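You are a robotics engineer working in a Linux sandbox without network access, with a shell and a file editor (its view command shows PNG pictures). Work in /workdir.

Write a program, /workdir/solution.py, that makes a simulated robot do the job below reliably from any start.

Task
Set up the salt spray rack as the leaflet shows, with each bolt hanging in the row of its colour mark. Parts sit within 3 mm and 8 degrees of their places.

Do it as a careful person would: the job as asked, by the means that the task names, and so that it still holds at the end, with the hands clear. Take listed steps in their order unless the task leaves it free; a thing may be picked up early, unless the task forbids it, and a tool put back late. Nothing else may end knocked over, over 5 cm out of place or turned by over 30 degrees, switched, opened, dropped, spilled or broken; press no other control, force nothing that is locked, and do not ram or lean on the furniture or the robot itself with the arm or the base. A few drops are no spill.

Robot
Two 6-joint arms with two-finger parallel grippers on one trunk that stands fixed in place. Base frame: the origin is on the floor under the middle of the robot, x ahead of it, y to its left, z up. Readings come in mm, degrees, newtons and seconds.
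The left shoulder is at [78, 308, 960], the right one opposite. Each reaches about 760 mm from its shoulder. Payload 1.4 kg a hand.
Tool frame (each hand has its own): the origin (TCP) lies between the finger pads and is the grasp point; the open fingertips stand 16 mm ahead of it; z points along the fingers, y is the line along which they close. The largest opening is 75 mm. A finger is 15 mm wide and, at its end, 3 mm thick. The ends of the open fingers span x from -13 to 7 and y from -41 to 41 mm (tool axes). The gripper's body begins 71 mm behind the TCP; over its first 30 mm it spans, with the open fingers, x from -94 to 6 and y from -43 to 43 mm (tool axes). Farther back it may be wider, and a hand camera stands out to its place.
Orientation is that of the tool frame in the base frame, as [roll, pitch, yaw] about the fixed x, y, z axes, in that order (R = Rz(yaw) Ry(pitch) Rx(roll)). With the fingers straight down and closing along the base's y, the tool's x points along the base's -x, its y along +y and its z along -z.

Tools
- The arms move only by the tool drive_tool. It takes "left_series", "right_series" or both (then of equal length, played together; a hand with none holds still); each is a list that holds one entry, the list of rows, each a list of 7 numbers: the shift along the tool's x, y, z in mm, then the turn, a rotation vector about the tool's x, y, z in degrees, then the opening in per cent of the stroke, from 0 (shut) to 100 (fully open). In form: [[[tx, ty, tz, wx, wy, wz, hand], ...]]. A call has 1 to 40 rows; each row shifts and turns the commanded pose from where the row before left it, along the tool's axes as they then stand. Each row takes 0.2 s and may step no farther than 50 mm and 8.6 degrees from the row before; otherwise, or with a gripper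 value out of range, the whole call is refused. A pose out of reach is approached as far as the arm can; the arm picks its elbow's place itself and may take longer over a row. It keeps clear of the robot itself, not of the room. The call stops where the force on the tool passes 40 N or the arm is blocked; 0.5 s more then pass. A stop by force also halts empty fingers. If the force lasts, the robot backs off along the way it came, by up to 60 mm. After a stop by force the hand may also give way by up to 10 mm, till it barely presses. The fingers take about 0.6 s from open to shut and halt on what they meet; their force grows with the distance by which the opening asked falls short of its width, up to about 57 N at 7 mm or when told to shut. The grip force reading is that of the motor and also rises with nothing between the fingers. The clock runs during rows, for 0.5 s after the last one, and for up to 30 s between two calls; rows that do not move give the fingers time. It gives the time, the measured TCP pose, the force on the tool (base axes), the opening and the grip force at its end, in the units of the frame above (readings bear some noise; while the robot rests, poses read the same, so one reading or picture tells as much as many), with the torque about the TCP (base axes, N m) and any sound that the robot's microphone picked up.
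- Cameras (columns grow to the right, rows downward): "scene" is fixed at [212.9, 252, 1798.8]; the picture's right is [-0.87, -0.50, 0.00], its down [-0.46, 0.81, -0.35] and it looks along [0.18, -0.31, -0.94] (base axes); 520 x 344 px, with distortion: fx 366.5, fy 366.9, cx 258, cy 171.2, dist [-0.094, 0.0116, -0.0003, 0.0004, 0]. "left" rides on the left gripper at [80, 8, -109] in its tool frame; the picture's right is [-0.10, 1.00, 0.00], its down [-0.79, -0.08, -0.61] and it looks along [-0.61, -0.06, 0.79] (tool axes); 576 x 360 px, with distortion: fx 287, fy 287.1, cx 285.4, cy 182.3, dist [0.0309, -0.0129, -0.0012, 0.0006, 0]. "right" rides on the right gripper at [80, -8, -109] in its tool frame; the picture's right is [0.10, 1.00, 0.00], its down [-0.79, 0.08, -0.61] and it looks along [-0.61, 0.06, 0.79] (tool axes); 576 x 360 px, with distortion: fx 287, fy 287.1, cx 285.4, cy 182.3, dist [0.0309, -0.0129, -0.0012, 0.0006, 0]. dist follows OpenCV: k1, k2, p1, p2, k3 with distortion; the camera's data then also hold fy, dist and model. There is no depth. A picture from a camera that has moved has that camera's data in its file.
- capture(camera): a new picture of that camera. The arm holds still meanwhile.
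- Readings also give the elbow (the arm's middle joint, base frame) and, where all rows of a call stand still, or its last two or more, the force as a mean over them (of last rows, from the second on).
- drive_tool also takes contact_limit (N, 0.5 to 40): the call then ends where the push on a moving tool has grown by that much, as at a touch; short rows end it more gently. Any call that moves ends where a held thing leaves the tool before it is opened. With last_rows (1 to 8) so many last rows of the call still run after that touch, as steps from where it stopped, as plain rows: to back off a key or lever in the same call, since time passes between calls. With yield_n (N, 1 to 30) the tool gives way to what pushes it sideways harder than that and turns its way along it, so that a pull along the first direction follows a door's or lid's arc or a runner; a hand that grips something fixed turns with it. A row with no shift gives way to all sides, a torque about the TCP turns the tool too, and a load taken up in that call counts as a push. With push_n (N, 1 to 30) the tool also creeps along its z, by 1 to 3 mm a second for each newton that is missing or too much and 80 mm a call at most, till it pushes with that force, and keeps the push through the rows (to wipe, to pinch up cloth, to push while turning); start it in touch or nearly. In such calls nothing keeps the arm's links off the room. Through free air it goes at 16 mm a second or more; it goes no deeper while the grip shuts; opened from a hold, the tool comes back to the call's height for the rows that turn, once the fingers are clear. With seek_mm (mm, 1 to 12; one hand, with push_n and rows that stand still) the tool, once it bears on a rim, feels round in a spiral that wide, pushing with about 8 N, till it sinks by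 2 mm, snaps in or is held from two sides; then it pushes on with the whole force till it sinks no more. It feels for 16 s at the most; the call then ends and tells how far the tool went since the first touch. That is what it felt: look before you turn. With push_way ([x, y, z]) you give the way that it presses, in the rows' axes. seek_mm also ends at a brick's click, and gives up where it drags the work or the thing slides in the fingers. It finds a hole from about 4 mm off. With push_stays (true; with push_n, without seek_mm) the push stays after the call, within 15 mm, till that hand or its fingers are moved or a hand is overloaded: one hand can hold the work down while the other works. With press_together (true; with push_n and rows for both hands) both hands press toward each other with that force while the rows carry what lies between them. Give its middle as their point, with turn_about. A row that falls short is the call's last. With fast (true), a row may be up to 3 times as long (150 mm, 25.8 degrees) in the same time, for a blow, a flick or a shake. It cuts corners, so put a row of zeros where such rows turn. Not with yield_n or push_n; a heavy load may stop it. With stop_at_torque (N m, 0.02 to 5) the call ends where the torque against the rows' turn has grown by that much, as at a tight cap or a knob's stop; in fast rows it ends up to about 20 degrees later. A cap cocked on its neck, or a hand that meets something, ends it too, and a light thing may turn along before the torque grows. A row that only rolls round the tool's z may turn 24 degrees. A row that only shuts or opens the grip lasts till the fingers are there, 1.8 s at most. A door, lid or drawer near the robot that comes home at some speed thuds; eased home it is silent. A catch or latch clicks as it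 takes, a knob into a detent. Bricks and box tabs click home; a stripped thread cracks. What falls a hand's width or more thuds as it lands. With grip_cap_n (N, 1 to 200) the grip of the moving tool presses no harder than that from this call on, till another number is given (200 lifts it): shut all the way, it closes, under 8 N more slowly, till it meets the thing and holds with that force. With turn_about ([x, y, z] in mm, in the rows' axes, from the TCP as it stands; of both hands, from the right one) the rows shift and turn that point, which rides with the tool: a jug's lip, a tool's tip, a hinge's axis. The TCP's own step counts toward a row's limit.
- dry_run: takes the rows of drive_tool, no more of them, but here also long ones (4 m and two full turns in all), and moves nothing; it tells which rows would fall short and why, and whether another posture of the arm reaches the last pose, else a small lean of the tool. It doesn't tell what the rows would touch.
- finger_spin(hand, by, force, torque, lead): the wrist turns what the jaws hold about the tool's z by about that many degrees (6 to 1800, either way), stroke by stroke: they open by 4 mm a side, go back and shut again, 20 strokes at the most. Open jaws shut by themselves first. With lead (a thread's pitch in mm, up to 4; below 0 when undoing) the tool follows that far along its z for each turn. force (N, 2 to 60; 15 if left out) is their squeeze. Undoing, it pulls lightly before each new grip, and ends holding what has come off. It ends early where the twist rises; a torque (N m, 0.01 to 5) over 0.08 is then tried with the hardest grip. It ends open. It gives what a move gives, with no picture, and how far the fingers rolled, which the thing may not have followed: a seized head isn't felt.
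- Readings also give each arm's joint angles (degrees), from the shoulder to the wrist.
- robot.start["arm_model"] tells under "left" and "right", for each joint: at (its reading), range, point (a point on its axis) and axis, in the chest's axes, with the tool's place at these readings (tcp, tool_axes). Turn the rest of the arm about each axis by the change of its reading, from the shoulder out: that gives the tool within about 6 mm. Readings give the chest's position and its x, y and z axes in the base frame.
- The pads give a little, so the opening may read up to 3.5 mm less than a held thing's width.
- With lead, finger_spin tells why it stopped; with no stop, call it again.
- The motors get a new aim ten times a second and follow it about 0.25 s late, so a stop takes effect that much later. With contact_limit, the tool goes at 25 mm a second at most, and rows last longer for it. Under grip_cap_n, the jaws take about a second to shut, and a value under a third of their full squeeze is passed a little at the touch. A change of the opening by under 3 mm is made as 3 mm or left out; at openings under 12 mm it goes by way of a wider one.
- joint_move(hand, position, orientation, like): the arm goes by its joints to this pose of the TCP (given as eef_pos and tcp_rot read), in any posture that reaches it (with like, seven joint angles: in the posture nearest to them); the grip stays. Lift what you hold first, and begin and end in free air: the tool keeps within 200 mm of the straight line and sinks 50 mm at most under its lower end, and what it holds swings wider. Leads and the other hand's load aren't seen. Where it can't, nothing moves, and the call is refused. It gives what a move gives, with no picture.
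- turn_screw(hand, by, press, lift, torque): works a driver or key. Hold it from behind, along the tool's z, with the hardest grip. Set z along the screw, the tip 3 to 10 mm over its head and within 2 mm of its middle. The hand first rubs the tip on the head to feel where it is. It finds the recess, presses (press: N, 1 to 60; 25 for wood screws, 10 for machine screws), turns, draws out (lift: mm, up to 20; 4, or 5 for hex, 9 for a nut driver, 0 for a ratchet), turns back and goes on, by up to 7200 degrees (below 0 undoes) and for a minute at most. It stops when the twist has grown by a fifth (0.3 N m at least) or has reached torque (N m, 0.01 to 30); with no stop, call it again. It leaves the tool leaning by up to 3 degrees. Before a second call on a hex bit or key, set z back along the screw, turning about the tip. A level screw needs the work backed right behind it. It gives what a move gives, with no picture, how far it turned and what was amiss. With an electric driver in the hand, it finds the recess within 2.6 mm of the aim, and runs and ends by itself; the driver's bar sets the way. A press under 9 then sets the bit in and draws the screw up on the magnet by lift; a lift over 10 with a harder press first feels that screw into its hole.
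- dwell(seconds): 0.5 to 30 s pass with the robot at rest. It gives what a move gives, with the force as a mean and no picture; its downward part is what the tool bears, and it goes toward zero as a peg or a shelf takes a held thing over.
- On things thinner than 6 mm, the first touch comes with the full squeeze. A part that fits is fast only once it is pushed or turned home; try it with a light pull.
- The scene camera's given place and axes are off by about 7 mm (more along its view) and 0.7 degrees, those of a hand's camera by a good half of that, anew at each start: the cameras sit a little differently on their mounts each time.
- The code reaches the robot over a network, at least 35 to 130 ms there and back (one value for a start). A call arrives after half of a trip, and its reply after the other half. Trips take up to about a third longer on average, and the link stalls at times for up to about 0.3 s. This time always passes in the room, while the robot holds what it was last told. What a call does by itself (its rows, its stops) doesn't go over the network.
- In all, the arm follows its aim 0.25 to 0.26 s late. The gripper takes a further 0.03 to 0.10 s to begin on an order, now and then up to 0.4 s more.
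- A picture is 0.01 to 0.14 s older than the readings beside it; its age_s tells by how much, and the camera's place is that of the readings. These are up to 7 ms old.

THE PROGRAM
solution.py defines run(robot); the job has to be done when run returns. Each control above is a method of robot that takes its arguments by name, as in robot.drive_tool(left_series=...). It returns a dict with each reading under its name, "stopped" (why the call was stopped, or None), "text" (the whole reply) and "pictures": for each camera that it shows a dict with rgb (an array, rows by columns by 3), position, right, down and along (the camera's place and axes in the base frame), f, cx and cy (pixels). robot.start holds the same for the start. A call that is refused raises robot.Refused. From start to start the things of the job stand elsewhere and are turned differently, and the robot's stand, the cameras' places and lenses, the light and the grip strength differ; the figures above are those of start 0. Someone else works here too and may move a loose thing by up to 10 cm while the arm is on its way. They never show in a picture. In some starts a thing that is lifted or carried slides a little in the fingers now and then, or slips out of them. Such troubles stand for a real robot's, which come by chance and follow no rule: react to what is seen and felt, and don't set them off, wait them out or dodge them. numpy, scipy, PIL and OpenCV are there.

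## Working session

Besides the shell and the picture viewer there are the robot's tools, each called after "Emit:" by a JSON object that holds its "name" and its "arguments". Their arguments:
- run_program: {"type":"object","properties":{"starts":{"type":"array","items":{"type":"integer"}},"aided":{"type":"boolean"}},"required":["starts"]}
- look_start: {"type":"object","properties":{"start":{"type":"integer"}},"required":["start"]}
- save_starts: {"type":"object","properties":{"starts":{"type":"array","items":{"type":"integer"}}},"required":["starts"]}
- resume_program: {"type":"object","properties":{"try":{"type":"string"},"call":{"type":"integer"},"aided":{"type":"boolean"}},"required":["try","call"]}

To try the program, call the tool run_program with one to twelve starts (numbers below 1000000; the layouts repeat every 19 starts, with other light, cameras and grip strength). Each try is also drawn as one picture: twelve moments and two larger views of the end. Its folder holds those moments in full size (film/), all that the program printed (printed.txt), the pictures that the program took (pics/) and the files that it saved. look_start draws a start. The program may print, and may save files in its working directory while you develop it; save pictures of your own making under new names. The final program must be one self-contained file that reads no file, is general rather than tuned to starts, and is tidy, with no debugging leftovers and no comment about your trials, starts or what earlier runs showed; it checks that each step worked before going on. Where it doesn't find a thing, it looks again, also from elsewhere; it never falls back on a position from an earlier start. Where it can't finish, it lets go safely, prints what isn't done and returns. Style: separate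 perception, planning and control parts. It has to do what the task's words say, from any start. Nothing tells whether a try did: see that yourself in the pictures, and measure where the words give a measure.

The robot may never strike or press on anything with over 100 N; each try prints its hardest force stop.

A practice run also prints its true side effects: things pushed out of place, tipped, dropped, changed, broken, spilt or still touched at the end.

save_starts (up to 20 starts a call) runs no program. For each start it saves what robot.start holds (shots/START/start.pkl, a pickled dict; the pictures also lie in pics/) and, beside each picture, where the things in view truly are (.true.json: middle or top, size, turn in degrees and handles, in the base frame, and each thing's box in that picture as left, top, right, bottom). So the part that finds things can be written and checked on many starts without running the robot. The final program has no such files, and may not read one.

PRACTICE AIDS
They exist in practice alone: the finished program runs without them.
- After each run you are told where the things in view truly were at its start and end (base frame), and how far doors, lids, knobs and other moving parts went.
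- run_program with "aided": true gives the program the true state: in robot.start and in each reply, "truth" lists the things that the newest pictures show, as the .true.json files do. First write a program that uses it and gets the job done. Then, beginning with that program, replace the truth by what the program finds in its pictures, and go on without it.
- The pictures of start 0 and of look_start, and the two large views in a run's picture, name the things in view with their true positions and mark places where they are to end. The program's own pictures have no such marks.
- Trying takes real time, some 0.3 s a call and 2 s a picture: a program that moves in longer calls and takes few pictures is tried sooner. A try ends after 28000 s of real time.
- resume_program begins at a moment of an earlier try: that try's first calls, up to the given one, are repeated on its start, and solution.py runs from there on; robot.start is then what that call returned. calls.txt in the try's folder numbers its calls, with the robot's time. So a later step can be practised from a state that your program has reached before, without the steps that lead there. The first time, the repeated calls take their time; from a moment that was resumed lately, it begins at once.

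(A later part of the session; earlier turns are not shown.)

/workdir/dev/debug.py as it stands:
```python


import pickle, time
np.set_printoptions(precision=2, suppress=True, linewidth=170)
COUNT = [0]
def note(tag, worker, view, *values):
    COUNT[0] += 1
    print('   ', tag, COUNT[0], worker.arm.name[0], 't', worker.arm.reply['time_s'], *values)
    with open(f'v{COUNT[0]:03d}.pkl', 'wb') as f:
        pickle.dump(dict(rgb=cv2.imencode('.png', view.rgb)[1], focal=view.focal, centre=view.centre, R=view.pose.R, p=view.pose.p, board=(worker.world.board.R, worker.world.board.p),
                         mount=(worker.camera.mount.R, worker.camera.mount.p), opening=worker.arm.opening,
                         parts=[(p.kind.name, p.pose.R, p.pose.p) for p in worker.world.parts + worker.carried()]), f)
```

```bash
cd /workdir; ls; wc -l src/*.py dev/*.py; cat dev/build.sh
```

```text
__pycache__
dev
pics
runs
shots
solution.py
src
start0
v
   239 src/a_geometry.py
   262 src/b_models.py
   185 src/c_vision.py
   163 src/d_world.py
   240 src/e_detect.py
   105 src/e_scene.py
    74 src/f_plan.py
   186 src/f_task.py
   103 src/g_arm.py
   166 src/h_worker.py
   135 src/i_job.py
    12 dev/debug.py
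    39 dev/ex1.py
    13 dev/ex2.py
    33 dev/ex3.py
    22 dev/ex4.py
    39 dev/ex5.py
    43 dev/ex6.py
    23 dev/ex7.py
    24 dev/exlib.py
   101 dev/g0.py
    71 dev/g1.py
    23 dev/g2.py
    34 dev/g3.py
     8 dev/j0.py
    13 dev/j1.py
    16 dev/j2.py
     8 dev/j3.py
    17 dev/j4.py
    40 dev/kin.py
    13 dev/lib.py
    13 dev/mont.py
     6 dev/s0.py
     8 dev/s1.py
    34 dev/s2.py
    13 dev/s3.py
    16 dev/s4.py
    11 dev/s5.py
    29 dev/s6.py
    29 dev/s7.py
    30 dev/show.py
    28 dev/surv.py
    12 dev/t1.py
  2679 total
#!/bin/bash
cd /workdir; cat src/*.py dev/debug.py "$@" > solution.py; python -m py_compile solution.py
```

```bash
cd /workdir; cat src/a_geometry.py src/b_models.py
```

```text
import numpy as np
import cv2
from scipy.spatial import ConvexHull
from scipy.spatial.transform import Rotation

# ======================================================================================
# Geometry (mm and degrees, base frame unless noted)
# ======================================================================================

UP = np.array([0., 0., 1.])


def vec(*values):
    return np.array(values, float)


def norm(v):
    return np.linalg.norm(v, axis=-1)


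def unit(v):
    return v / np.maximum(norm(v), 1e-9)[..., None]


def rot(turn):
    """Rotation matrix (or matrices) of a rotation vector."""
    return Rotation.from_rotvec(np.radians(turn)).as_matrix()


def turn_of(matrix):
    """Rotation vector of a rotation matrix."""
    return np.degrees(Rotation.from_matrix(matrix).as_rotvec())


def angle(a, b):
    return np.degrees(np.arccos(np.clip((unit(a) * unit(b)).sum(-1), -1, 1)))


def align(a, b):
    """The smallest rotation that takes direction a to direction b."""
    return rot(unit(np.cross(a, b)) * angle(a, b)[..., None])


def skew(v):
    return np.cross(np.eye(3), v)


class Pose:
    """A rigid transform; R and p may also hold a whole batch of them."""

    def __init__(self, R=None, p=(0, 0, 0)):
        self.R = np.eye(3) if R is None else np.asarray(R, float)
        self.p = np.zeros(self.R.shape[:-1]) + p

    def __matmul__(self, other):
        return Pose(self.R @ other.R, (self.R @ other.p[..., None])[..., 0] + self.p)

    def __getitem__(self, index):
        return Pose(self.R[index], self.p[index])

    def __call__(self, points):
        if np.ndim(points) == 1:
            return self.R @ np.asarray(points, float) + self.p
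        return points @ np.swapaxes(self.R, -1, -2) + self.p[..., None, :]

    @property
    def axis(self):
        return self.R[..., 2]

    def inv(self):
        back = np.swapaxes(self.R, -1, -2)
        return Pose(back, -(back @ self.p[..., None])[..., 0])

    def shifted(self, shift):
        p = self.p + shift
        return Pose(np.broadcast_to(self.R, p.shape[:-1] + (3, 3)), p)

    def moved(self, twist, centre=None):
        """Turned by twist[3:] about a centre (its own origin), then shifted by twist[:3]."""
        centre = self.p if centre is None else centre
        turn = rot(twist[3:])
        return Pose(turn @ self.R, turn @ (self.p - centre) + centre + twist[:3])

    def twist_to(self, other):
        return np.concatenate([other.p - self.p, turn_of(other.R @ self.R.T)])


def circle(radius, z, count, x=0., y=0., phase=0.):
    a = np.radians(phase + np.arange(count) * 360 / count)
    return np.column_stack([x + radius * np.cos(a), y + radius * np.sin(a), np.full(count, z)])


class Shape:
    """Convex pieces, for sight lines and clearance, and the edges that a camera sees."""

    def __init__(self, step=3.):
        self.step = step
        self.hulls, self.planes, self.cones = [], [], []
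        self.points = np.zeros((0, 3))
        self.tangents = np.zeros((0, 3))

    def solid(self, corners):
        corners = np.array(corners, float)
        self.hulls.append(corners)
        self.planes.append(np.unique(ConvexHull(corners).equations.round(5), axis=0))
        return self

    def _mark(self, points, tangents):
        self.points = np.vstack([self.points, points])
        self.tangents = np.vstack([self.tangents, tangents])
        return self

    def _samples(self, a, b):
        count = max(1, int(round(norm(b - a) / self.step)))
        step = (b - a) / count
        return a + (np.arange(count)[:, None] + .5) * step, np.tile(step, (count, 1))

    def line(self, a, b):
        return self._mark(*self._samples(np.array(a, float), np.array(b, float)))

    def loop(self, corners):
        for a, b in zip(corners, np.roll(corners, 1, axis=0)):
            self.line(a, b)
        return self

    def ring(self, radius, z, x=0., y=0.):
        count = max(14, int(2 * np.pi * radius / self.step))
        along = circle(2 * np.pi * radius / count, 0, count, phase=90)
        return self._mark(circle(radius, z, count, x, y), along)

    def patch(self, x0, x1, y0, y1, z):
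        return self.loop([(x0, y0, z), (x1, y0, z), (x1, y1, z), (x0, y1, z)])

    def prism(self, top, z0, foot=False):
        top = np.array(top, float)
        bottom = top * [1, 1, 0] + z0 * UP
        self.solid(np.vstack([top, bottom])).loop(top)
        for a, b in zip(top, bottom):
            self.line(a, b)
        return self.loop(bottom) if foot else self

    def box(self, x0, x1, y0, y1, z0, z1, foot=False):
        return self.prism([(x0, y0, z1), (x1, y0, z1), (x1, y1, z1), (x0, y1, z1)], z0, foot)

    def cone(self, r0, z0, r1, z1, x=0., y=0.):
        self.cones.append((r0, z0, r1, z1, x, y))
        return self.solid(np.vstack([circle(r0, z0, 14, x, y), circle(r1, z1, 14, x, y)]))

    def edges(self, eye):
        """Edge samples and their steps, with the outlines of the round sides seen from eye."""
        found = [(self.points, self.tangents)]
        for r0, z0, r1, z1, x, y in self.cones:
            cosine = (r0 + (r1 - r0) * (eye[2] - z0) / (z1 - z0)) / (np.hypot(eye[0] - x, eye[1] - y) + 1e-6)
            if abs(cosine) < 1:
                for a in np.arctan2(eye[1] - y, eye[0] - x) + np.arccos(cosine) * vec(-1, 1):
                    out = vec(np.cos(a), np.sin(a), 0)
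                    found.append(self._samples(vec(x, y, z0) + r0 * out, vec(x, y, z1) + r1 * out))
        return np.vstack([f[0] for f in found]), np.vstack([f[1] for f in found])

    def hides(self, points, eye, skin=.25):
        """Which points lie behind or inside the shape, seen from eye."""
        hidden = np.zeros(len(points), bool)
        rays = unit(points - eye)
        for hull, planes in zip(self.hulls, self.planes):
            middle = hull.mean(0)
            aside = (middle - eye) @ (middle - eye) - (rays @ (middle - eye)) ** 2
            near = np.flatnonzero((aside < ((hull - middle) ** 2).sum(1).max()) & ~hidden)
            if len(near):
                at_point = points[near] @ planes[:, :3].T + planes[:, 3] + skin
                at_eye = planes[:, :3] @ eye + planes[:, 3] + skin
                cross = at_point / (at_point - at_eye + 1e-12)
                enter = np.where(at_point > 0, np.where(at_eye > 0, 2, cross), 0).max(1)
                hidden[near] = enter < np.where(at_eye > 0, cross, 1).min(1)
        return hidden


class Body:
    """A shape at a pose."""

    def __init__(self, shape, pose):
        self.shape, self.pose = shape, pose

    def hides(self, points, eye):
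        back = self.pose.inv()
        return self.shape.hides(back(points), back(eye))

    def edges(self, eye, others=()):
        """The edge samples that are in sight of eye, and their steps."""
        points, steps = self.shape.edges(self.pose.inv()(eye))
        points, steps = self.pose(points), steps @ self.pose.R.T
        for body in (self, *others):
            seen = ~body.hides(points, eye)
            points, steps = points[seen], steps[seen]
        return points, steps

    def hulls(self):
        return [self.pose(hull) for hull in self.shape.hulls]


def cell_index(rows, columns, size):
    """Flat index of the nearest cell of a map or picture."""
    rows, columns = (np.maximum(np.minimum(v + .5, n - 1), 0).astype(np.int32) for v, n in zip((rows, columns), size))
    return rows * size[1] + columns


class Relief:
    """A height map of everything that a hand has to keep clear of."""

    CELL = 2.
    CORNER = vec(-100, -900)
    SIZE = (620, 900)

    def __init__(self, bodies, below=None):
        self.heights = np.zeros(self.SIZE, np.float32) if below is None else below.heights.copy()
        self.grown = {}
        for body in bodies:
            for hull, planes in zip(body.hulls(), body.shape.planes):
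                normals = planes[:, :3] @ body.pose.R.T
                self._raise(hull, normals, planes[:, 3] - normals @ body.pose.p)

    def _raise(self, hull, normals, offsets):
        low = np.maximum((hull[:, :2].min(0) - self.CORNER) / self.CELL, 0).astype(int)
        high = np.minimum((hull[:, :2].max(0) - self.CORNER) / self.CELL + 2, self.SIZE).astype(int)
        if (high > low).all():
            x = (self.CORNER[0] + self.CELL * np.arange(low[0], high[0]))[:, None, None]
            y = (self.CORNER[1] + self.CELL * np.arange(low[1], high[1]))[None, :, None]
            slope = np.where(abs(normals[:, 2]) < 1e-4, 1e-4, normals[:, 2])
            levels = -(normals[:, 0] * x + normals[:, 1] * y + offsets) / slope
            top, bottom = levels[..., slope > 0].min(-1), levels[..., slope < 0].max(-1)
            patch = self.heights[low[0]:high[0], low[1]:high[1]]
            np.maximum(patch, np.where(top >= bottom, top, 0), out=patch)

    def gap(self, points, margin=0):
        """Height of the points above all that lies within margin around them."""
        cells = int(round(margin / self.CELL))
        if cells not in self.grown:
            self.grown[cells] = cv2.dilate(self.heights, cv2.getStructuringElement(cv2.MORPH_ELLIPSE, (2 * cells + 1,) * 2))
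        rows, columns = ((points[..., k] - self.CORNER[k]) / self.CELL for k in range(2))
        return points[..., 2] - self.grown[cells].take(cell_index(rows, columns, self.SIZE))


# ======================================================================================
# What the things of the job look like (board frame: origin under the board's middle)
# ======================================================================================

TABLE_Z, BOARD_Z, BASE_Z, BLOCK_Z, DECK_Z = 740., 752., 768., 782., 824.
TABLE = (-234., 466., -600., 600.)
BLOCK = (4.5, 100.5, -341., -189.)
BLOCK_HOLES = [(x, y) for x in (20., 85.) for y in (-205., -265., -325.)]
TUBE_SEAT, FUNNEL_SEAT = (-75., -295.), (-75., -360.)
POST_SEATS = [(-80., 194. + 52 * i) for i in range(4)]
DECK_SEAT = (50., 275., 760.)
LEAFLET_X = 200.
PINS = [(-35., -74.), (-35., -119.)]
POST_HOLES = [(44., -28.), (44., 122.), (-44., -28.), (-44., 122.)]
SOCKET = (28., -98.)
DECK_Y = 47.
ROWS = (45., 0., -45.)
MARK_X = -50.
HEX_RADIUS = 13.75


def board_shape():
    shape = Shape(10).box(-130, 130, -400, 400, TABLE_Z, BOARD_Z, foot=True)
    shape.step = 5
    shape.box(*BLOCK, BOARD_Z, BLOCK_Z, foot=True).box(-92, -68, 181, 363, BOARD_Z, 764, foot=True)
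    for x, y in BLOCK_HOLES:
        shape.ring(8.7, BLOCK_Z, x, y)
    for (x, y), half, radius, top in ((TUBE_SEAT, 22, 17.1, 760), (FUNNEL_SEAT, 18.5, 12.7, 766)):
        shape.box(x - half, x + half, y - half, y + half, BOARD_Z, top, foot=True).ring(radius, top, x, y)
    for x in (-1, 1):
        for y in (-1, 1):
            shape.box(60.5 * x, 68 * x, 120 * y, 148 * y, BOARD_Z, 758).box(40 * x, 68 * x, 140.5 * y, 148 * y, BOARD_Z, 758)
    return shape.box(-127, -107, -85, 85, BOARD_Z - 1, BOARD_Z + .1)


def table_shape():
    return Shape(16).box(*TABLE, TABLE_Z - 30, TABLE_Z)


def leaflet_shape(half=210.):
    """The leaflet on its stand; the origin lies under the middle of its lower edge."""
    side = ((0, TABLE_Z), (0, 746), (148, 1002), (152, 1000), (170, TABLE_Z))
    shape = Shape(12).solid([(x, y, z) for y in (-half, half) for x, z in side])
    return shape.loop([(0, -half, 746), (0, half, 746), (148, half, 1002), (148, -half, 1002)])


def base_shape():
    shape = Shape(4).box(-60, 60, -140, 140, BOARD_Z, BASE_Z, foot=True).ring(16.7, BASE_Z, *SOCKET)
    for x, y in POST_HOLES:
        shape.ring(5.1, BASE_Z, x, y)
    for x, y in PINS:
        shape.cone(6.1, BASE_Z, 6.1, 788, x, y).ring(6.1, 788, x, y)
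    for row in ROWS:
        shape.patch(MARK_X - 7, MARK_X + 7, DECK_Y + row - 15, DECK_Y + row + 15, BASE_Z)
    return shape


def deck_shape():
    shape = Shape(4).box(-56, 56, -87, 87, 0, 8, foot=True).box(-4.8, 4.8, -24.7, 24.7, 8, 30, foot=True)
    for side in (-1, 1):
        for y in (-75, 75):
            shape.ring(5.4, 8, 44 * side, y)
        for y in ROWS:
            shape.ring(8.4, 8, 34 * side, y)
    return shape


def nut_shape():
    return Shape(3).prism(circle(HEX_RADIUS, 14, 6), 0, foot=True).ring(8.6, 14).ring(8.6, 0)


def bolt_shape():
    return Shape(3).prism(circle(HEX_RADIUS, 60, 6), 50.5, foot=True).cone(8, 0, 8, 50.5).ring(7.9, 2)


def post_shape():
    shape = Shape(3).cone(5, 0, 5, 10).cone(8, 10, 8, 66).cone(5, 66, 5, 76)
    return shape.ring(4.9, 0).ring(8, 10).ring(8, 66).ring(4.9, 76)


def tube_shape():
    return Shape(4).cone(15.8, 0, 15.8, 85).ring(15.8, 0).ring(15.8, 85).ring(13, 85)


def funnel_shape():
    shape = Shape(4).cone(11.5, 0, 11.5, 9).cone(13.5, 9, 28, 37.5).cone(28, 37.5, 28, 48)
    return shape.ring(11.5, 0).ring(13.5, 9).ring(28, 48).ring(25.7, 48)


class Kind:
    """A sort of part, with its axis along z.

    period: the turn about its axis after which it looks the same (0 if it is round);
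    attitudes: the (tilt, spin) in which it may come to rest; force: how hard it is gripped;
    grips: (height on the axis, place along the fingers, spin, width, cost) of the ways to hold it."""

    def __init__(self, name, shape, count, middle, period, attitudes, force, grips):
        self.name, self.shape, self.count, self.middle = name, shape, count, vec(0, 0, middle)
        self.period, self.force, self.grips = period, force, np.array(grips, float)
        self.skin = np.vstack([shape.points] + [
            circle(r, z, 14, x, y) for r0, z0, r1, z1, x, y in shape.cones
            for r, z in np.linspace((r0, z0), (r1, z1), 2 + int((z1 - z0) / 8))])
        self.length = self.skin[:, 2].max()
        step = np.clip(400 / norm(self.skin - self.middle).max(), 6, 20)
        self.rests = [attitude(heading, tilt, spin) for tilt, spin in attitudes
                      for heading in np.arange(0, 360 if tilt % 180 else period or 1, step)]
        self.spins = Pose(rot(np.arange(0, 360, period or 15)[:, None] * UP))


def attitude(heading, tilt=0., spin=0.):
    return Rotation.from_euler('ZYZ', (heading, tilt, spin), degrees=True).as_matrix()


def hexagon_grips(height, places):
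    return [(height, place, spin, 27.7 * np.cos(np.radians(30 - abs(spin))), cost + extra)
            for place, extra in places for spin, cost in ((0, 0), (15, 6), (-15, 6), (30, 5))]


NUT = Kind('nut', nut_shape(), 2, 7, 60, [(0, 0), (20, 30), (38, 0), (38, 30), (60, 30), (90, 30)],
           45, hexagon_grips(7, ((11, 0), (8, .5))))
BOLT = Kind('bolt', bolt_shape(), 6, 36, 60, [(0, 0), (72, 30), (85, 30), (90, 30), (99, 30), (180, 0)],
            200, hexagon_grips(55, ((11, 0), (8, .5))))
POST = Kind('post', post_shape(), 4, 38, 0, [(0, 0), (78, 0), (90, 0)], 200, [(58, 6, 0, 16, 0), (58, 12, 0, 16, 2)])
DECK = Kind('deck', deck_shape(), 1, 4, 180, [(0, 0)], 200, [(20, 8, 0, 50, 0), (20, 8, 90, 10, 0)])
TUBE = Kind('tube', tube_shape(), 1, 42.5, 0, [(tilt, 0) for tilt in (0, 25, 38, 50, 64, 80, 90, 100, 115, 130, 180)],
            20, [(72, 6, 0, 31, 0), (72, 11, 0, 31, 1)])
FUNNEL = Kind('funnel', funnel_shape(), 1, 28, 0, [(0, 0), (52, 0), (66, 0), (80, 0), (180, 0)],
              12, [(43, 11, 0, 56, 0), (43, 8, 0, 56, 1)])
KINDS = (NUT, BOLT, POST, DECK, TUBE, FUNNEL)


class Part(Body):
    """A part of the rack; a bolt also has a finish."""

    def __init__(self, kind, pose, finish=None):
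        super().__init__(kind.shape, pose)
        self.kind, self.finish = kind, finish

    @property
    def middle(self):
        return self.pose(self.kind.middle)


# ======================================================================================
# The robot's build
# ======================================================================================

FINGER_TIP = 15.5
FULL_OPENING = 75.


def finger_section(z, opening):
    """Corners of a finger's cross section at z (tool frame): front outer, front inner, back inner, back outer."""
    outer = opening / 2 + np.interp(-z, [-FINGER_TIP, 11.1, 52.8], [2.6, 7.3, 24.5])
    inner = opening / 2 + .037 * (FINGER_TIP - z)
    back = -7.5 - .84 * (FINGER_TIP - z)
    return np.array([(5.8, outer, z), (5.8, inner, z), (back, inner, z), (back, outer, z)])


def hand_shape(opening):
    """The fingers and the body of a gripper, in its tool frame."""
    shape = Shape(2.5)
    for side in (-1, 1):
        tip, neck, heel, root = (finger_section(z, opening) * [1, side, 1] for z in (FINGER_TIP, -11.1, -52.8, -66))
        for lower, upper in ((tip, neck), (neck, heel), (heel, root)):
            shape.solid(np.vstack([lower, upper]))
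        shape.line(tip[0], neck[0]).line(neck[0], heel[0]).line(tip[2], heel[2]).line(tip[0], tip[1])
    half = max(opening / 2 + 25, 43)
    return shape.solid([(x, y, z) for x in (-94, 6) for y in (-half, half) for z in (-62, -100)])


def hand_probes(opening, side):
    """Points on a hand for clearance checks (tool frame), in groups by the gap that they should keep."""
    def fingers(levels):
        rows = [np.linspace(section[a], section[b], 2 + int(norm(section[a] - section[b]) / 12))
                for section in (finger_section(z, opening) for z in levels) for a, b in ((0, 3), (1, 2))]
        return np.vstack(rows + [row * [1, -1, 1] for row in rows])

    half = max(opening / 2 + 25, 43)
    body = [(x, y, -62) for x in np.linspace(-94, 6, 7) for y in np.linspace(-half, half, 7)]
    body += [(x, y, z) for x in (-94, 6) for y in np.linspace(-43, 43, 5) for z in (-80, -100)]
    motor = np.vstack([circle(32, z, 8, -HAND_ASIDE) for z in (-120, -150, -180)])
    cube = np.array([(x, y, z) for x in (-14, 0, 14) for y in (-14, 0, 14) for z in (-26, 1)])
    camera = cube @ rot([0, -37.6, 0]).T + (80, 8 * side, -109)
    stick = np.linspace((0, 4 * side, -114), (70, 8 * side, -114), 5)
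    return [fingers((FINGER_TIP, 10, 4)), fingers((-3, -11, -20, -30, -41, -53)), np.vstack([body, motor, camera, stick])]


PLATFORM = Shape().box(-70, 155, -441, 441, 815, 860)
JOINT_LOW = vec(-148, -88, 2, -88, 2, -118)
JOINT_HIGH = vec(173, 118, 175, 88, 178, 118)
UPPER_ARM, FOREARM, FOREARM_DROP, WRIST, HAND, HAND_ASIDE = 264., 245., 60., 74., 166.3, 44.
FINGERS_DOWN = np.diag([-1., 1., -1.])


def tool_turn(heading, tilt=0., bank=0.):
    """Tool orientation: fingers down, banked sideways, tilted ahead, turned to a heading."""
    angles = np.stack(np.broadcast_arrays(bank, -np.asarray(tilt), heading), -1)
    turns = Rotation.from_euler('xyz', angles.reshape(-1, 3), degrees=True).as_matrix()
    return turns.reshape(angles.shape + (3,)) @ FINGERS_DOWN


class Kinematics:
    """Closed-form kinematics of one arm; side is 1 for the left and -1 for the right."""

    def __init__(self, side):
        self.side = side
        self.foot = vec(60, 300 * side, 960)

    def links(self, joints):
        """The tool's pose, and the places of the elbow and the wrist."""
        q = np.radians(np.moveaxis(np.asarray(joints, float), -1, 0))[..., None]
        out = np.cos(q[0]) * vec(1, 0, 0) - self.side * np.sin(q[0]) * vec(0, 1, 0)
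        rise = np.pi / 2 - q[1] - q[2]
        elbow = self.foot + out * (20 + UPPER_ARM * np.sin(q[1])) + UP * UPPER_ARM * np.cos(q[1])
        wrist = (elbow + out * (FOREARM * np.cos(rise) - FOREARM_DROP * np.sin(rise))
                 + UP * (FOREARM * np.sin(rise) + FOREARM_DROP * np.cos(rise)))
        pitch, swing = np.pi / 2 - q[3] + rise, self.side * (q[4] - np.pi / 2)
        down = np.sin(pitch) * out - np.cos(pitch) * UP
        z = np.cos(swing) * down + np.sin(swing) * np.cross(UP, out)
        back = -np.cos(pitch) * out - np.sin(pitch) * UP
        x = np.cos(q[5]) * back - self.side * np.sin(q[5]) * np.cross(z, back)
        tool = Pose(np.stack([x, np.cross(z, x), z], -1), wrist + WRIST * down + HAND * z + HAND_ASIDE * x)
        return tool, elbow, wrist

    def forward(self, joints):
        return self.links(joints)[0]

    def inverse(self, tool):
        """Joint angles for a pose (or a batch); NaN where it is out of reach."""
        x, z = tool.R[..., 0], tool.R[..., 2]
        centre = tool.p - HAND_ASIDE * x - HAND * z - self.foot
        out = unit(centre * [1, 1, 0])
        swing = np.arcsin(np.clip((z * np.cross(UP, out)).sum(-1), -1, 1))
        pitch = np.arctan2((z * out).sum(-1), -z[..., 2])
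        u = norm(centre[..., :2]) - WRIST * np.sin(pitch) - 20
        v = centre[..., 2] + WRIST * np.cos(pitch)
        span = np.hypot(u, v)
        with np.errstate(invalid='ignore'):
            lift = np.arctan2(v, u) + np.arccos(
                (span ** 2 + UPPER_ARM ** 2 - FOREARM ** 2 - FOREARM_DROP ** 2) / (2 * span * UPPER_ARM))
        rise = (np.arctan2(v - UPPER_ARM * np.sin(lift), u - UPPER_ARM * np.cos(lift))
                - np.arctan2(FOREARM_DROP, FOREARM))
        back = -np.cos(pitch)[..., None] * out - np.sin(pitch)[..., None] * UP
        roll = np.arctan2((x * np.cross(z, back)).sum(-1), (x * back).sum(-1))
        return np.degrees(np.stack([
            -self.side * np.arctan2(out[..., 1], out[..., 0]), np.pi / 2 - lift, lift - rise,
            np.pi / 2 - pitch + rise, np.pi / 2 + self.side * swing, -self.side * roll], -1))

    def jacobian(self, joints):
        """Twist of the tool for a degree of each joint."""
        here, there = self.forward(joints), self.forward(joints + .01 * np.eye(6))
        return np.hstack([there.p - here.p, turn_of(there.R @ here.R.T)]).T / .01

    @staticmethod
    def slack(joints):
        """Degrees to the nearest joint limit or to a stretched elbow; negative beyond."""
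        low = np.maximum(JOINT_LOW, [-100, -40, 22, -88, 25, -118])
        high = np.minimum(JOINT_HIGH, [100, 118, 160, 88, 155, 118])
        return np.nan_to_num(np.minimum(joints - low, high - joints).min(-1), nan=-99)
```

```bash
cd /workdir; cat src/c_vision.py src/d_world.py
```

```text
# ======================================================================================
# Perception: fitting known shapes to the edges in pictures
# ======================================================================================

class View:
    """A picture without distortion, its edge field and the pose of its camera."""

    def __init__(self, picture):
        height, width = picture['rgb'].shape[:2]
        self.focal = vec(picture['f'], picture.get('fy', picture['f']))
        self.centre = vec(picture['cx'], picture['cy'])
        lens = np.array([[self.focal[0], 0, self.centre[0]], [0, self.focal[1], self.centre[1]], [0, 0, 1]])
        us, vs = cv2.initUndistortRectifyMap(lens, np.array(picture.get('dist', np.zeros(5)), float),
                                             None, lens, (width, height), cv2.CV_32FC1)
        self.rgb = cv2.remap(np.ascontiguousarray(picture['rgb']), us, vs, cv2.INTER_CUBIC,
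                             borderMode=cv2.BORDER_REPLICATE)
        self.free = (us > 1) & (vs > 1) & (us < width - 2) & (vs < height - 2)
        self.free[[0, -1]] = self.free[:, [0, -1]] = False
        left, _, right = np.linalg.svd(np.column_stack([picture[k] for k in ('right', 'down', 'along')]))
        self.pose = Pose(left @ right, picture['position'])
        smooth = cv2.GaussianBlur(self.rgb.astype(np.float32), (0, 0), .7)
        smooth *= 170 / max(np.percentile(smooth.mean(2), 80), 60)
        du, dv = cv2.Scharr(smooth, -1, 1, 0) / 32, cv2.Scharr(smooth, -1, 0, 1) / 32
        self.tensor = np.dstack([(du * du).mean(2), (du * dv).mean(2), (dv * dv).mean(2)])
        self.grain = max(1., float(np.sqrt(np.percentile(self.tensor[..., 0] + self.tensor[..., 2], 40))))

    def project(self, points):
        local = (points - self.pose.p) @ self.pose.R
        pixels = local[..., :2] / np.maximum(local[..., 2:], 1) * self.focal + self.centre
        return np.where(local[..., 2:] > 15, pixels, -1e4)

    def lookup(self, image, pixels):
        return image.reshape(-1, *image.shape[2:])[cell_index(pixels[..., 1], pixels[..., 0], image.shape)]

    def sees(self, points):
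        return self.lookup(self.free, self.project(points))

    def cover(self, bodies, grow=0):
        """The pixels that the bodies cover."""
        mask = np.zeros(self.free.shape, np.uint8)
        for body in bodies:
            for hull in body.hulls():
                local = (hull - self.pose.p) @ self.pose.R
                ahead, behind = local[local[:, 2] > 20], local[local[:, 2] <= 20]
                if len(ahead):
                    share = (ahead[:, None, 2:] - 20) / (ahead[:, None, 2:] - behind[None, :, 2:])
                    local = np.vstack([ahead, (ahead[:, None] + share * (behind - ahead[:, None])).reshape(-1, 3)])
                    pixels = (local[:, :2] / local[:, 2:] * self.focal + self.centre).round().astype(np.int32)
                    cv2.fillConvexPoly(mask, cv2.convexHull(pixels), 1)
        kernel = cv2.getStructuringElement(cv2.MORPH_ELLIPSE, (2 * abs(grow) + 1,) * 2)
        return (cv2.dilate if grow >= 0 else cv2.erode)(mask, kernel) > 0

    def contrast(self, tensor, normals):
        """How clearly (0 to 1) the edge field shows an edge across the normals, and its strength."""
        a, b = normals[..., 0], normals[..., 1]
        across = tensor[..., 0] * a * a + 2 * tensor[..., 1] * a * b + tensor[..., 2] * b * b
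        strength = np.sqrt(np.maximum(4 * across - 3 * (tensor[..., 0] + tensor[..., 2]), 0))
        above = np.maximum(strength - 1.2 * self.grain, 0)
        return above / (above + 4), strength

    def normals(self, points, steps):
        """Pixels of edge samples, the edge's normals there, and how much each sample counts."""
        pixels = self.project(points)
        along = (self.project(points + .1 * steps) - pixels) * 10
        return pixels, unit(along)[..., ::-1] * [-1, 1], np.minimum(norm(along) / 3, 1)

    def match(self, points, steps, reach):
        """For each edge sample: the offset to the nearest clear edge (px), its gradient by the
        sample's place (px/mm), its weight, and the weight that a perfect match would have."""
        pixels, normals, full = self.normals(points, steps)
        full = full * self.lookup(self.free, pixels)
        offsets = np.arange(-reach - .5, reach + .6, .5)
        probes = (pixels[:, None] + offsets[:, None] * normals[:, None]).astype(np.float32)
        clear, strength = self.contrast(cv2.remap(self.tensor, probes, None, cv2.INTER_LINEAR), normals[:, None])
        peak = (strength[:, 1:-1] > strength[:, :-2]) & (strength[:, 1:-1] >= strength[:, 2:])
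        clear = peak * (clear * self.lookup(self.free, probes))[:, 1:-1]
        best, row = (clear * np.exp(-(offsets[1:-1] / reach) ** 2)).argmax(1), np.arange(len(points))
        before, at, after = (strength[row, best + k] for k in range(3))
        offset = offsets[best + 1] + np.clip(.25 * (before - after) / np.minimum(before - 2 * at + after, -1e-6), -.5, .5)
        local = (points - self.pose.p) @ self.pose.R
        depth, scaled = np.maximum(local[:, 2:], 15), normals * self.focal
        gradient = np.hstack([scaled, -(scaled * local[:, :2]).sum(1, keepdims=True) / depth]) / depth
        return offset, gradient @ self.pose.R.T, clear[row, best] * full, full


class Fit:
    """Outcome of an edge fit: pose, information matrix, matched and visible amount of edge."""

    def __init__(self, pose, information, matched, visible):
        self.pose, self.information, self.matched, self.visible = pose, information, matched, visible

    @property
    def share(self):
        return self.matched / (self.visible + 3)


def information(shift, turn, frame=np.eye(3)):
    """Information matrix of a twist with these standard deviations along a frame's axes."""
    matrix = np.zeros((6, 6))
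    matrix[:3, :3] = frame @ np.diag(np.ones(3) / np.square(shift)) @ frame.T
    matrix[3:, 3:] = frame @ np.diag(np.ones(3) / np.square(turn)) @ frame.T
    return matrix


def fit_edges(observe, pose, prior, belief, reaches):
    """Moves a pose till its edges lie on those in the pictures, held by a belief about a prior pose.

    observe(pose, reach) gives the matches: offsets, their Jacobian by a twist, weights, full weights."""
    gained, matched, visible = np.zeros((6, 6)), 0., 0.
    for reach in reaches:
        offset, jacobian, weight, full = observe(pose, reach)
        twist, scale = np.zeros(6), max(reach / 3, .6)
        for _ in range(3):
            robust = weight / (1 + ((offset - jacobian @ twist) / scale) ** 2) / (1.5 * scale) ** 2
            gained = jacobian.T @ (jacobian * robust[:, None])
            twist = np.linalg.solve(gained + belief, jacobian.T @ (robust * offset) + belief @ pose.twist_to(prior))
        pose = pose.moved(twist)
        matched, visible = (weight * np.exp(-(offset - jacobian @ twist) ** 2 / 1.5)).sum(), full.sum()
    return Fit(pose, gained, matched, visible)


def matches(view, points, steps, reach, centre):
    """Edge matches with their Jacobian by a twist of the samples about a centre."""
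    if not len(points):
        return np.zeros(0), np.zeros((0, 6)), np.zeros(0), np.zeros(0)
    offset, gradient, weight, full = view.match(points, steps, reach)
    return offset, np.hstack([gradient, np.radians(np.cross(points - centre, gradient))]), weight, full


def joined(parts):
    return [np.concatenate(column) for column in zip(*parts)]


def fit_body(shape, pose, views, belief, others=(), reaches=(5, 4, 3, 2, 2), prior=None, offset=Pose()):
    """The pose that fits the views best, of a frame in which the shape has the given offset."""
    sights = {}

    def observe(at, reach):
        if reach not in sights:
            back = at.inv()
            sights[reach] = [(back(points), steps @ at.R) for points, steps in (
                Body(shape, at @ offset).edges(view.pose.p, others) for view in views)]
        return joined([matches(view, at(points), steps @ at.R.T, reach, at.p)
                       for view, (points, steps) in zip(views, sights[reach])])

    return fit_edges(observe, pose, prior or pose, belief, reaches)


def visible_edges(view, bodies, screens=()):
    """Edge samples of all bodies that lie in front of the camera and are not hidden."""
    points, steps = joined([body.edges(view.pose.p) for body in bodies])
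    pixels = view.project(points)
    keep = (np.abs(pixels - view.centre) < view.centre + 60).all(1)
    for body in (*bodies, *screens):
        keep[keep] = ~body.hides(points[keep], view.pose.p)
    return points[keep], steps[keep]


def fit_carrier(sights, mount, prior, belief, starts, reaches):
    """The pose of a frame that carries a camera, from (view, points, steps) seen by that camera."""
    def observe(at, reach, thin=1):
        found = []
        for view, points, steps in sights:
            view.pose = at @ mount
            offset, jacobian, weight, full = matches(view, points[::thin], steps[::thin], reach, at.p)
            found.append((offset, -jacobian, weight, full))
        return joined(found)

    if len(starts) > 1:
        thin = 1 + sum(len(sight[1]) for sight in sights) // 400
        rough = [fit_edges(lambda at, reach: observe(at, reach, thin), start, prior, belief, (10, 7, 4, 2))
                 for start in starts]
        starts = [max(rough, key=lambda fit: fit.matched).pose]
    fit = fit_edges(observe, starts[0], prior, belief, reaches)
    for view, _, _ in sights:
        view.pose = fit.pose @ mount
    return fit


def scatter(pose, covariance, count):
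    """The pose and others drawn about it."""
    twists = np.random.default_rng(0).multivariate_normal(np.zeros(6), covariance, count - 1)
    return [pose] + [pose.moved(twist) for twist in twists]


# ======================================================================================
# Perception: where the fixtures and the hands are
# ======================================================================================

class Trouble(Exception):
    """Something that keeps a step from being done as planned."""


def find_board(view):
    """The board's pose from the scene picture: bare wood with grey plates, on the blue table."""
    cell = 6.
    xs, ys = np.meshgrid(np.arange(-100, 1100, cell), np.arange(-900, 900, cell), indexing='ij')
    pixels = view.project(np.dstack([xs, ys, np.full_like(xs, BOARD_Z)]))
    colour = view.lookup(view.rgb, pixels).astype(np.float32)
    seen = view.lookup(view.free, pixels)
    warmth = (colour[..., 0] - colour[..., 2]) / (colour[..., 0] + colour[..., 2] + 60)
    warmth = (np.clip(warmth - np.median(warmth[seen]), -.15, .15) * seen).astype(np.float32)
    us, vs = np.meshgrid(np.arange(-45, 46) * cell, np.arange(-85, 86) * cell, indexing='ij')
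    best = (-1, None)
    for yaw in np.arange(-30, 31, 2.):
        x, y, _ = np.moveaxis(np.dstack([us, vs, 0 * us]) @ rot([0, 0, yaw]), -1, 0)
        pattern = np.where((abs(x) < 130) & (abs(y) < 400), 1., -1. * ((abs(x) < 190) & (abs(y) < 450)))
        pattern[(abs(x) < 60) & (abs(y) < 140) | (abs(x - DECK_SEAT[0]) < 56) & (abs(y - DECK_SEAT[1]) < 87)] = -.5
        _, score, _, (j, i) = cv2.minMaxLoc(cv2.matchTemplate(warmth, pattern.astype(np.float32), cv2.TM_CCORR_NORMED))
        if score > best[0]:
            best = (score, Pose(rot([0, 0, yaw]), (xs[i + 45, 0], ys[0, j + 85], 0)))
    return best[1] if best[0] > .35 else None


class HandTracker:
    """Learns from pictures how a hand's true pose differs from what its motors read (a Kalman filter).

    State: joint offsets, joint play, a drifting rest, sag of three joints, tool offset, foot offset."""

    DRIFT = vec(.07, .1, .1, .12, .1, .12)
    PLAY = .15
    SPREAD = np.concatenate([[.8, .8, 1.2, 2., 2.5, 2.5], [PLAY] * 6, DRIFT, [1., 1., 1.5],
                             [4, 4, 4, .8, .8, .8], [16, 16, 4, .3, .3, 1.2]])

    def __init__(self, kinematics):
        self.kinematics = kinematics
        self.state = np.zeros(len(self.SPREAD))
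        self.covariance = np.diag(self.SPREAD ** 2)
        self.joints, self.lean = None, np.zeros(6)

    def follow(self, joints, lean):
        """Takes a new reading; lean tells to which side each joint was last driven."""
        if self.joints is not None:
            keep = np.ones(len(self.state))
            keep[12:18] = np.exp(-norm(joints - self.joints) / 25)
            self.state *= keep
            self.covariance = self.covariance * np.outer(keep, keep) + np.diag((1 - keep ** 2) * self.SPREAD ** 2)
        self.joints, self.lean = joints, lean

    def _levers(self, joints):
        tool, elbow, wrist = self.kinematics.links(joints)
        hand, foot = tool(vec(-HAND_ASIDE, 0, -100)), self.kinematics.foot
        reach = [norm((point - foot)[..., :2]) for point in (hand, elbow, wrist)]
        levers = np.zeros(np.shape(joints))
        levers[..., 1:4] = np.stack([reach[0] - 400, reach[0] - reach[1] - 250, reach[0] - reach[2]], -1) / 300
        return levers

    def _bend(self, joints):
        return (self.state[:6] + self.state[6:12] * self.lean + self.state[12:18]
                + np.pad(self.state[18:21], (1, 2)) * self._levers(joints))

    def ends(self):
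        """The offsets of the arm's foot and of its tool."""
        return Pose().moved(self.state[27:], self.kinematics.foot), Pose().moved(self.state[21:27])

    def pose(self, joints=None):
        """The true pose of the tool at these readings (the present ones if left out)."""
        joints = self.joints if joints is None else joints
        foot, tool = self.ends()
        return foot @ self.kinematics.forward(joints + self._bend(joints)) @ tool

    def readings(self, pose):
        """The joint readings at which the tool truly has this pose (or these poses)."""
        foot, tool = self.ends()
        joints = self.kinematics.inverse(foot.inv() @ pose @ tool.inv())
        return joints - self._bend(joints - self._bend(joints))

    def _sensitivity(self):
        jacobian, pose = self.kinematics.jacobian(self.joints), self.pose()
        foot = np.eye(6)
        foot[:3, 3:] = -np.radians(skew(pose.p - self.kinematics.foot))
        return np.hstack([jacobian, jacobian * self.lean, jacobian, (jacobian * self._levers(self.joints))[:, 1:4],
                          np.kron(np.eye(2), pose.R), foot])

    def spread(self):
        """Covariance of the present pose, as a twist."""
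        sensitivity = self._sensitivity()
        return sensitivity @ self.covariance @ sensitivity.T + np.diag([.02] * 3 + [.001] * 3)

    def learn(self, fit):
        """Takes in a pose that was fitted to a picture with spread() as its prior."""
        spread = self.spread()
        gain = self.covariance @ self._sensitivity().T @ np.linalg.inv(spread)
        after = np.linalg.inv(np.linalg.inv(spread) + fit.information / 3)
        for _ in range(2):
            self.state = self.state + gain @ self.pose().twist_to(fit.pose)
        self.covariance = self.covariance - gain @ (spread - after) @ gain.T


class HandCamera:
    """The camera on a hand: finds its mount from the fingers, and its pose from the fixtures."""

    def __init__(self, tracker):
        self.tracker, self.mount, self.sample = tracker, None, None

    def calibrate(self, shots, reading):
        """shots are (picture, opening) pairs taken with the tool's pose read as reading."""
        views = [View(picture) for picture, _ in shots]
        nominal = Pose((reading.inv() @ views[0].pose).R, (80, 8 * self.tracker.kinematics.side, -109))
        hands = [hand_shape(opening) for _, opening in shots]
        belief = information(4, .4)
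        self.mount = fit_carrier([(view, hand.points, hand.tangents) for view, hand in zip(views, hands)], Pose(),
                                 nominal, belief, scatter(nominal, np.linalg.inv(belief), 16), (4, 3, 2, 2)).pose
        self.sample = views[-1]
        self.sample.free &= ~self.sample.cover([Body(hands[-1], Pose())], 3)

    def locate(self, picture, opening, landmarks, screens):
        """The view with its true pose and without the hand's pixels, and whether the landmarks bear that pose out."""
        view = View(picture)
        view.pose = self.mount
        view.free &= ~view.cover([Body(hand_shape(opening), Pose())], 3)
        prior, spread = self.tracker.pose(), self.tracker.spread()
        doubt = np.sqrt(np.trace(spread[:3, :3])) + 5 * np.sqrt(np.trace(spread[3:, 3:]))
        for widen, count in ((1, 1 if doubt < 6 else 40), (9 if doubt < 6 else 2, 40 if doubt < 6 else 160)):
            fit = Fit(prior, None, 0, 0)
            for starts in (scatter(prior, widen * spread, count), None):
                view.pose = fit.pose @ self.mount
                fit = fit_carrier([(view, *visible_edges(view, landmarks, screens))], self.mount, prior,
                                  np.linalg.inv(widen * spread), starts or [fit.pose], (6, 4, 3) if starts else (2, 2))
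            view.fit = fit
            if fit.share > .35 and fit.matched > 20:
                self.tracker.learn(fit)
                return view, True
        view.pose = prior @ self.mount
        return view, False


def centred(pose, hold):
    """A part's pose in the tool frame, after the fingers have squared it and drawn it to their middle."""
    turn = align(pose.R @ hold.R[:, 1], vec(0, 1, 0)) @ pose.R
    return Pose(turn, pose(hold.p) * [1, 0, 1] - turn @ hold.p)


def fit_held(held, view, mount, firm):
    """The held part's pose in the tool frame, or None; it is taken to have slid only where that fits much better."""
    tool = view.pose @ mount.inv()
    part = tool @ held.pose
    grip = Pose(part.R, tool(vec(0, 0, 9)))
    offset, loose = grip.inv() @ part, information((3, .6, 3), (1, 8, 2), tool.R)
    steady = information((1.2, 1.2, .25), (1, 1, 2)) if firm else information(.3, (.4, .7, .6), tool.R)
    fit = fit_body(held.shape, grip, [view], steady, offset=offset)
    slid = max((fit_body(held.shape, start, [view], loose, prior=grip, offset=offset)
                for start in scatter(grip, np.linalg.inv(loose), 1 if fit.share > .4 else 14)), key=lambda one: one.share)
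    print('    inspect', round(fit.share, 2), round(slid.share, 2), round(fit.visible), held.pose.twist_to(tool.inv() @ fit.pose @ offset), held.pose.twist_to(tool.inv() @ slid.pose @ offset))  # DEBUG
    fit = slid if slid.share > fit.share + .06 else fit
    return tool.inv() @ fit.pose @ offset if fit.share > .25 or fit.visible < 20 else None
```

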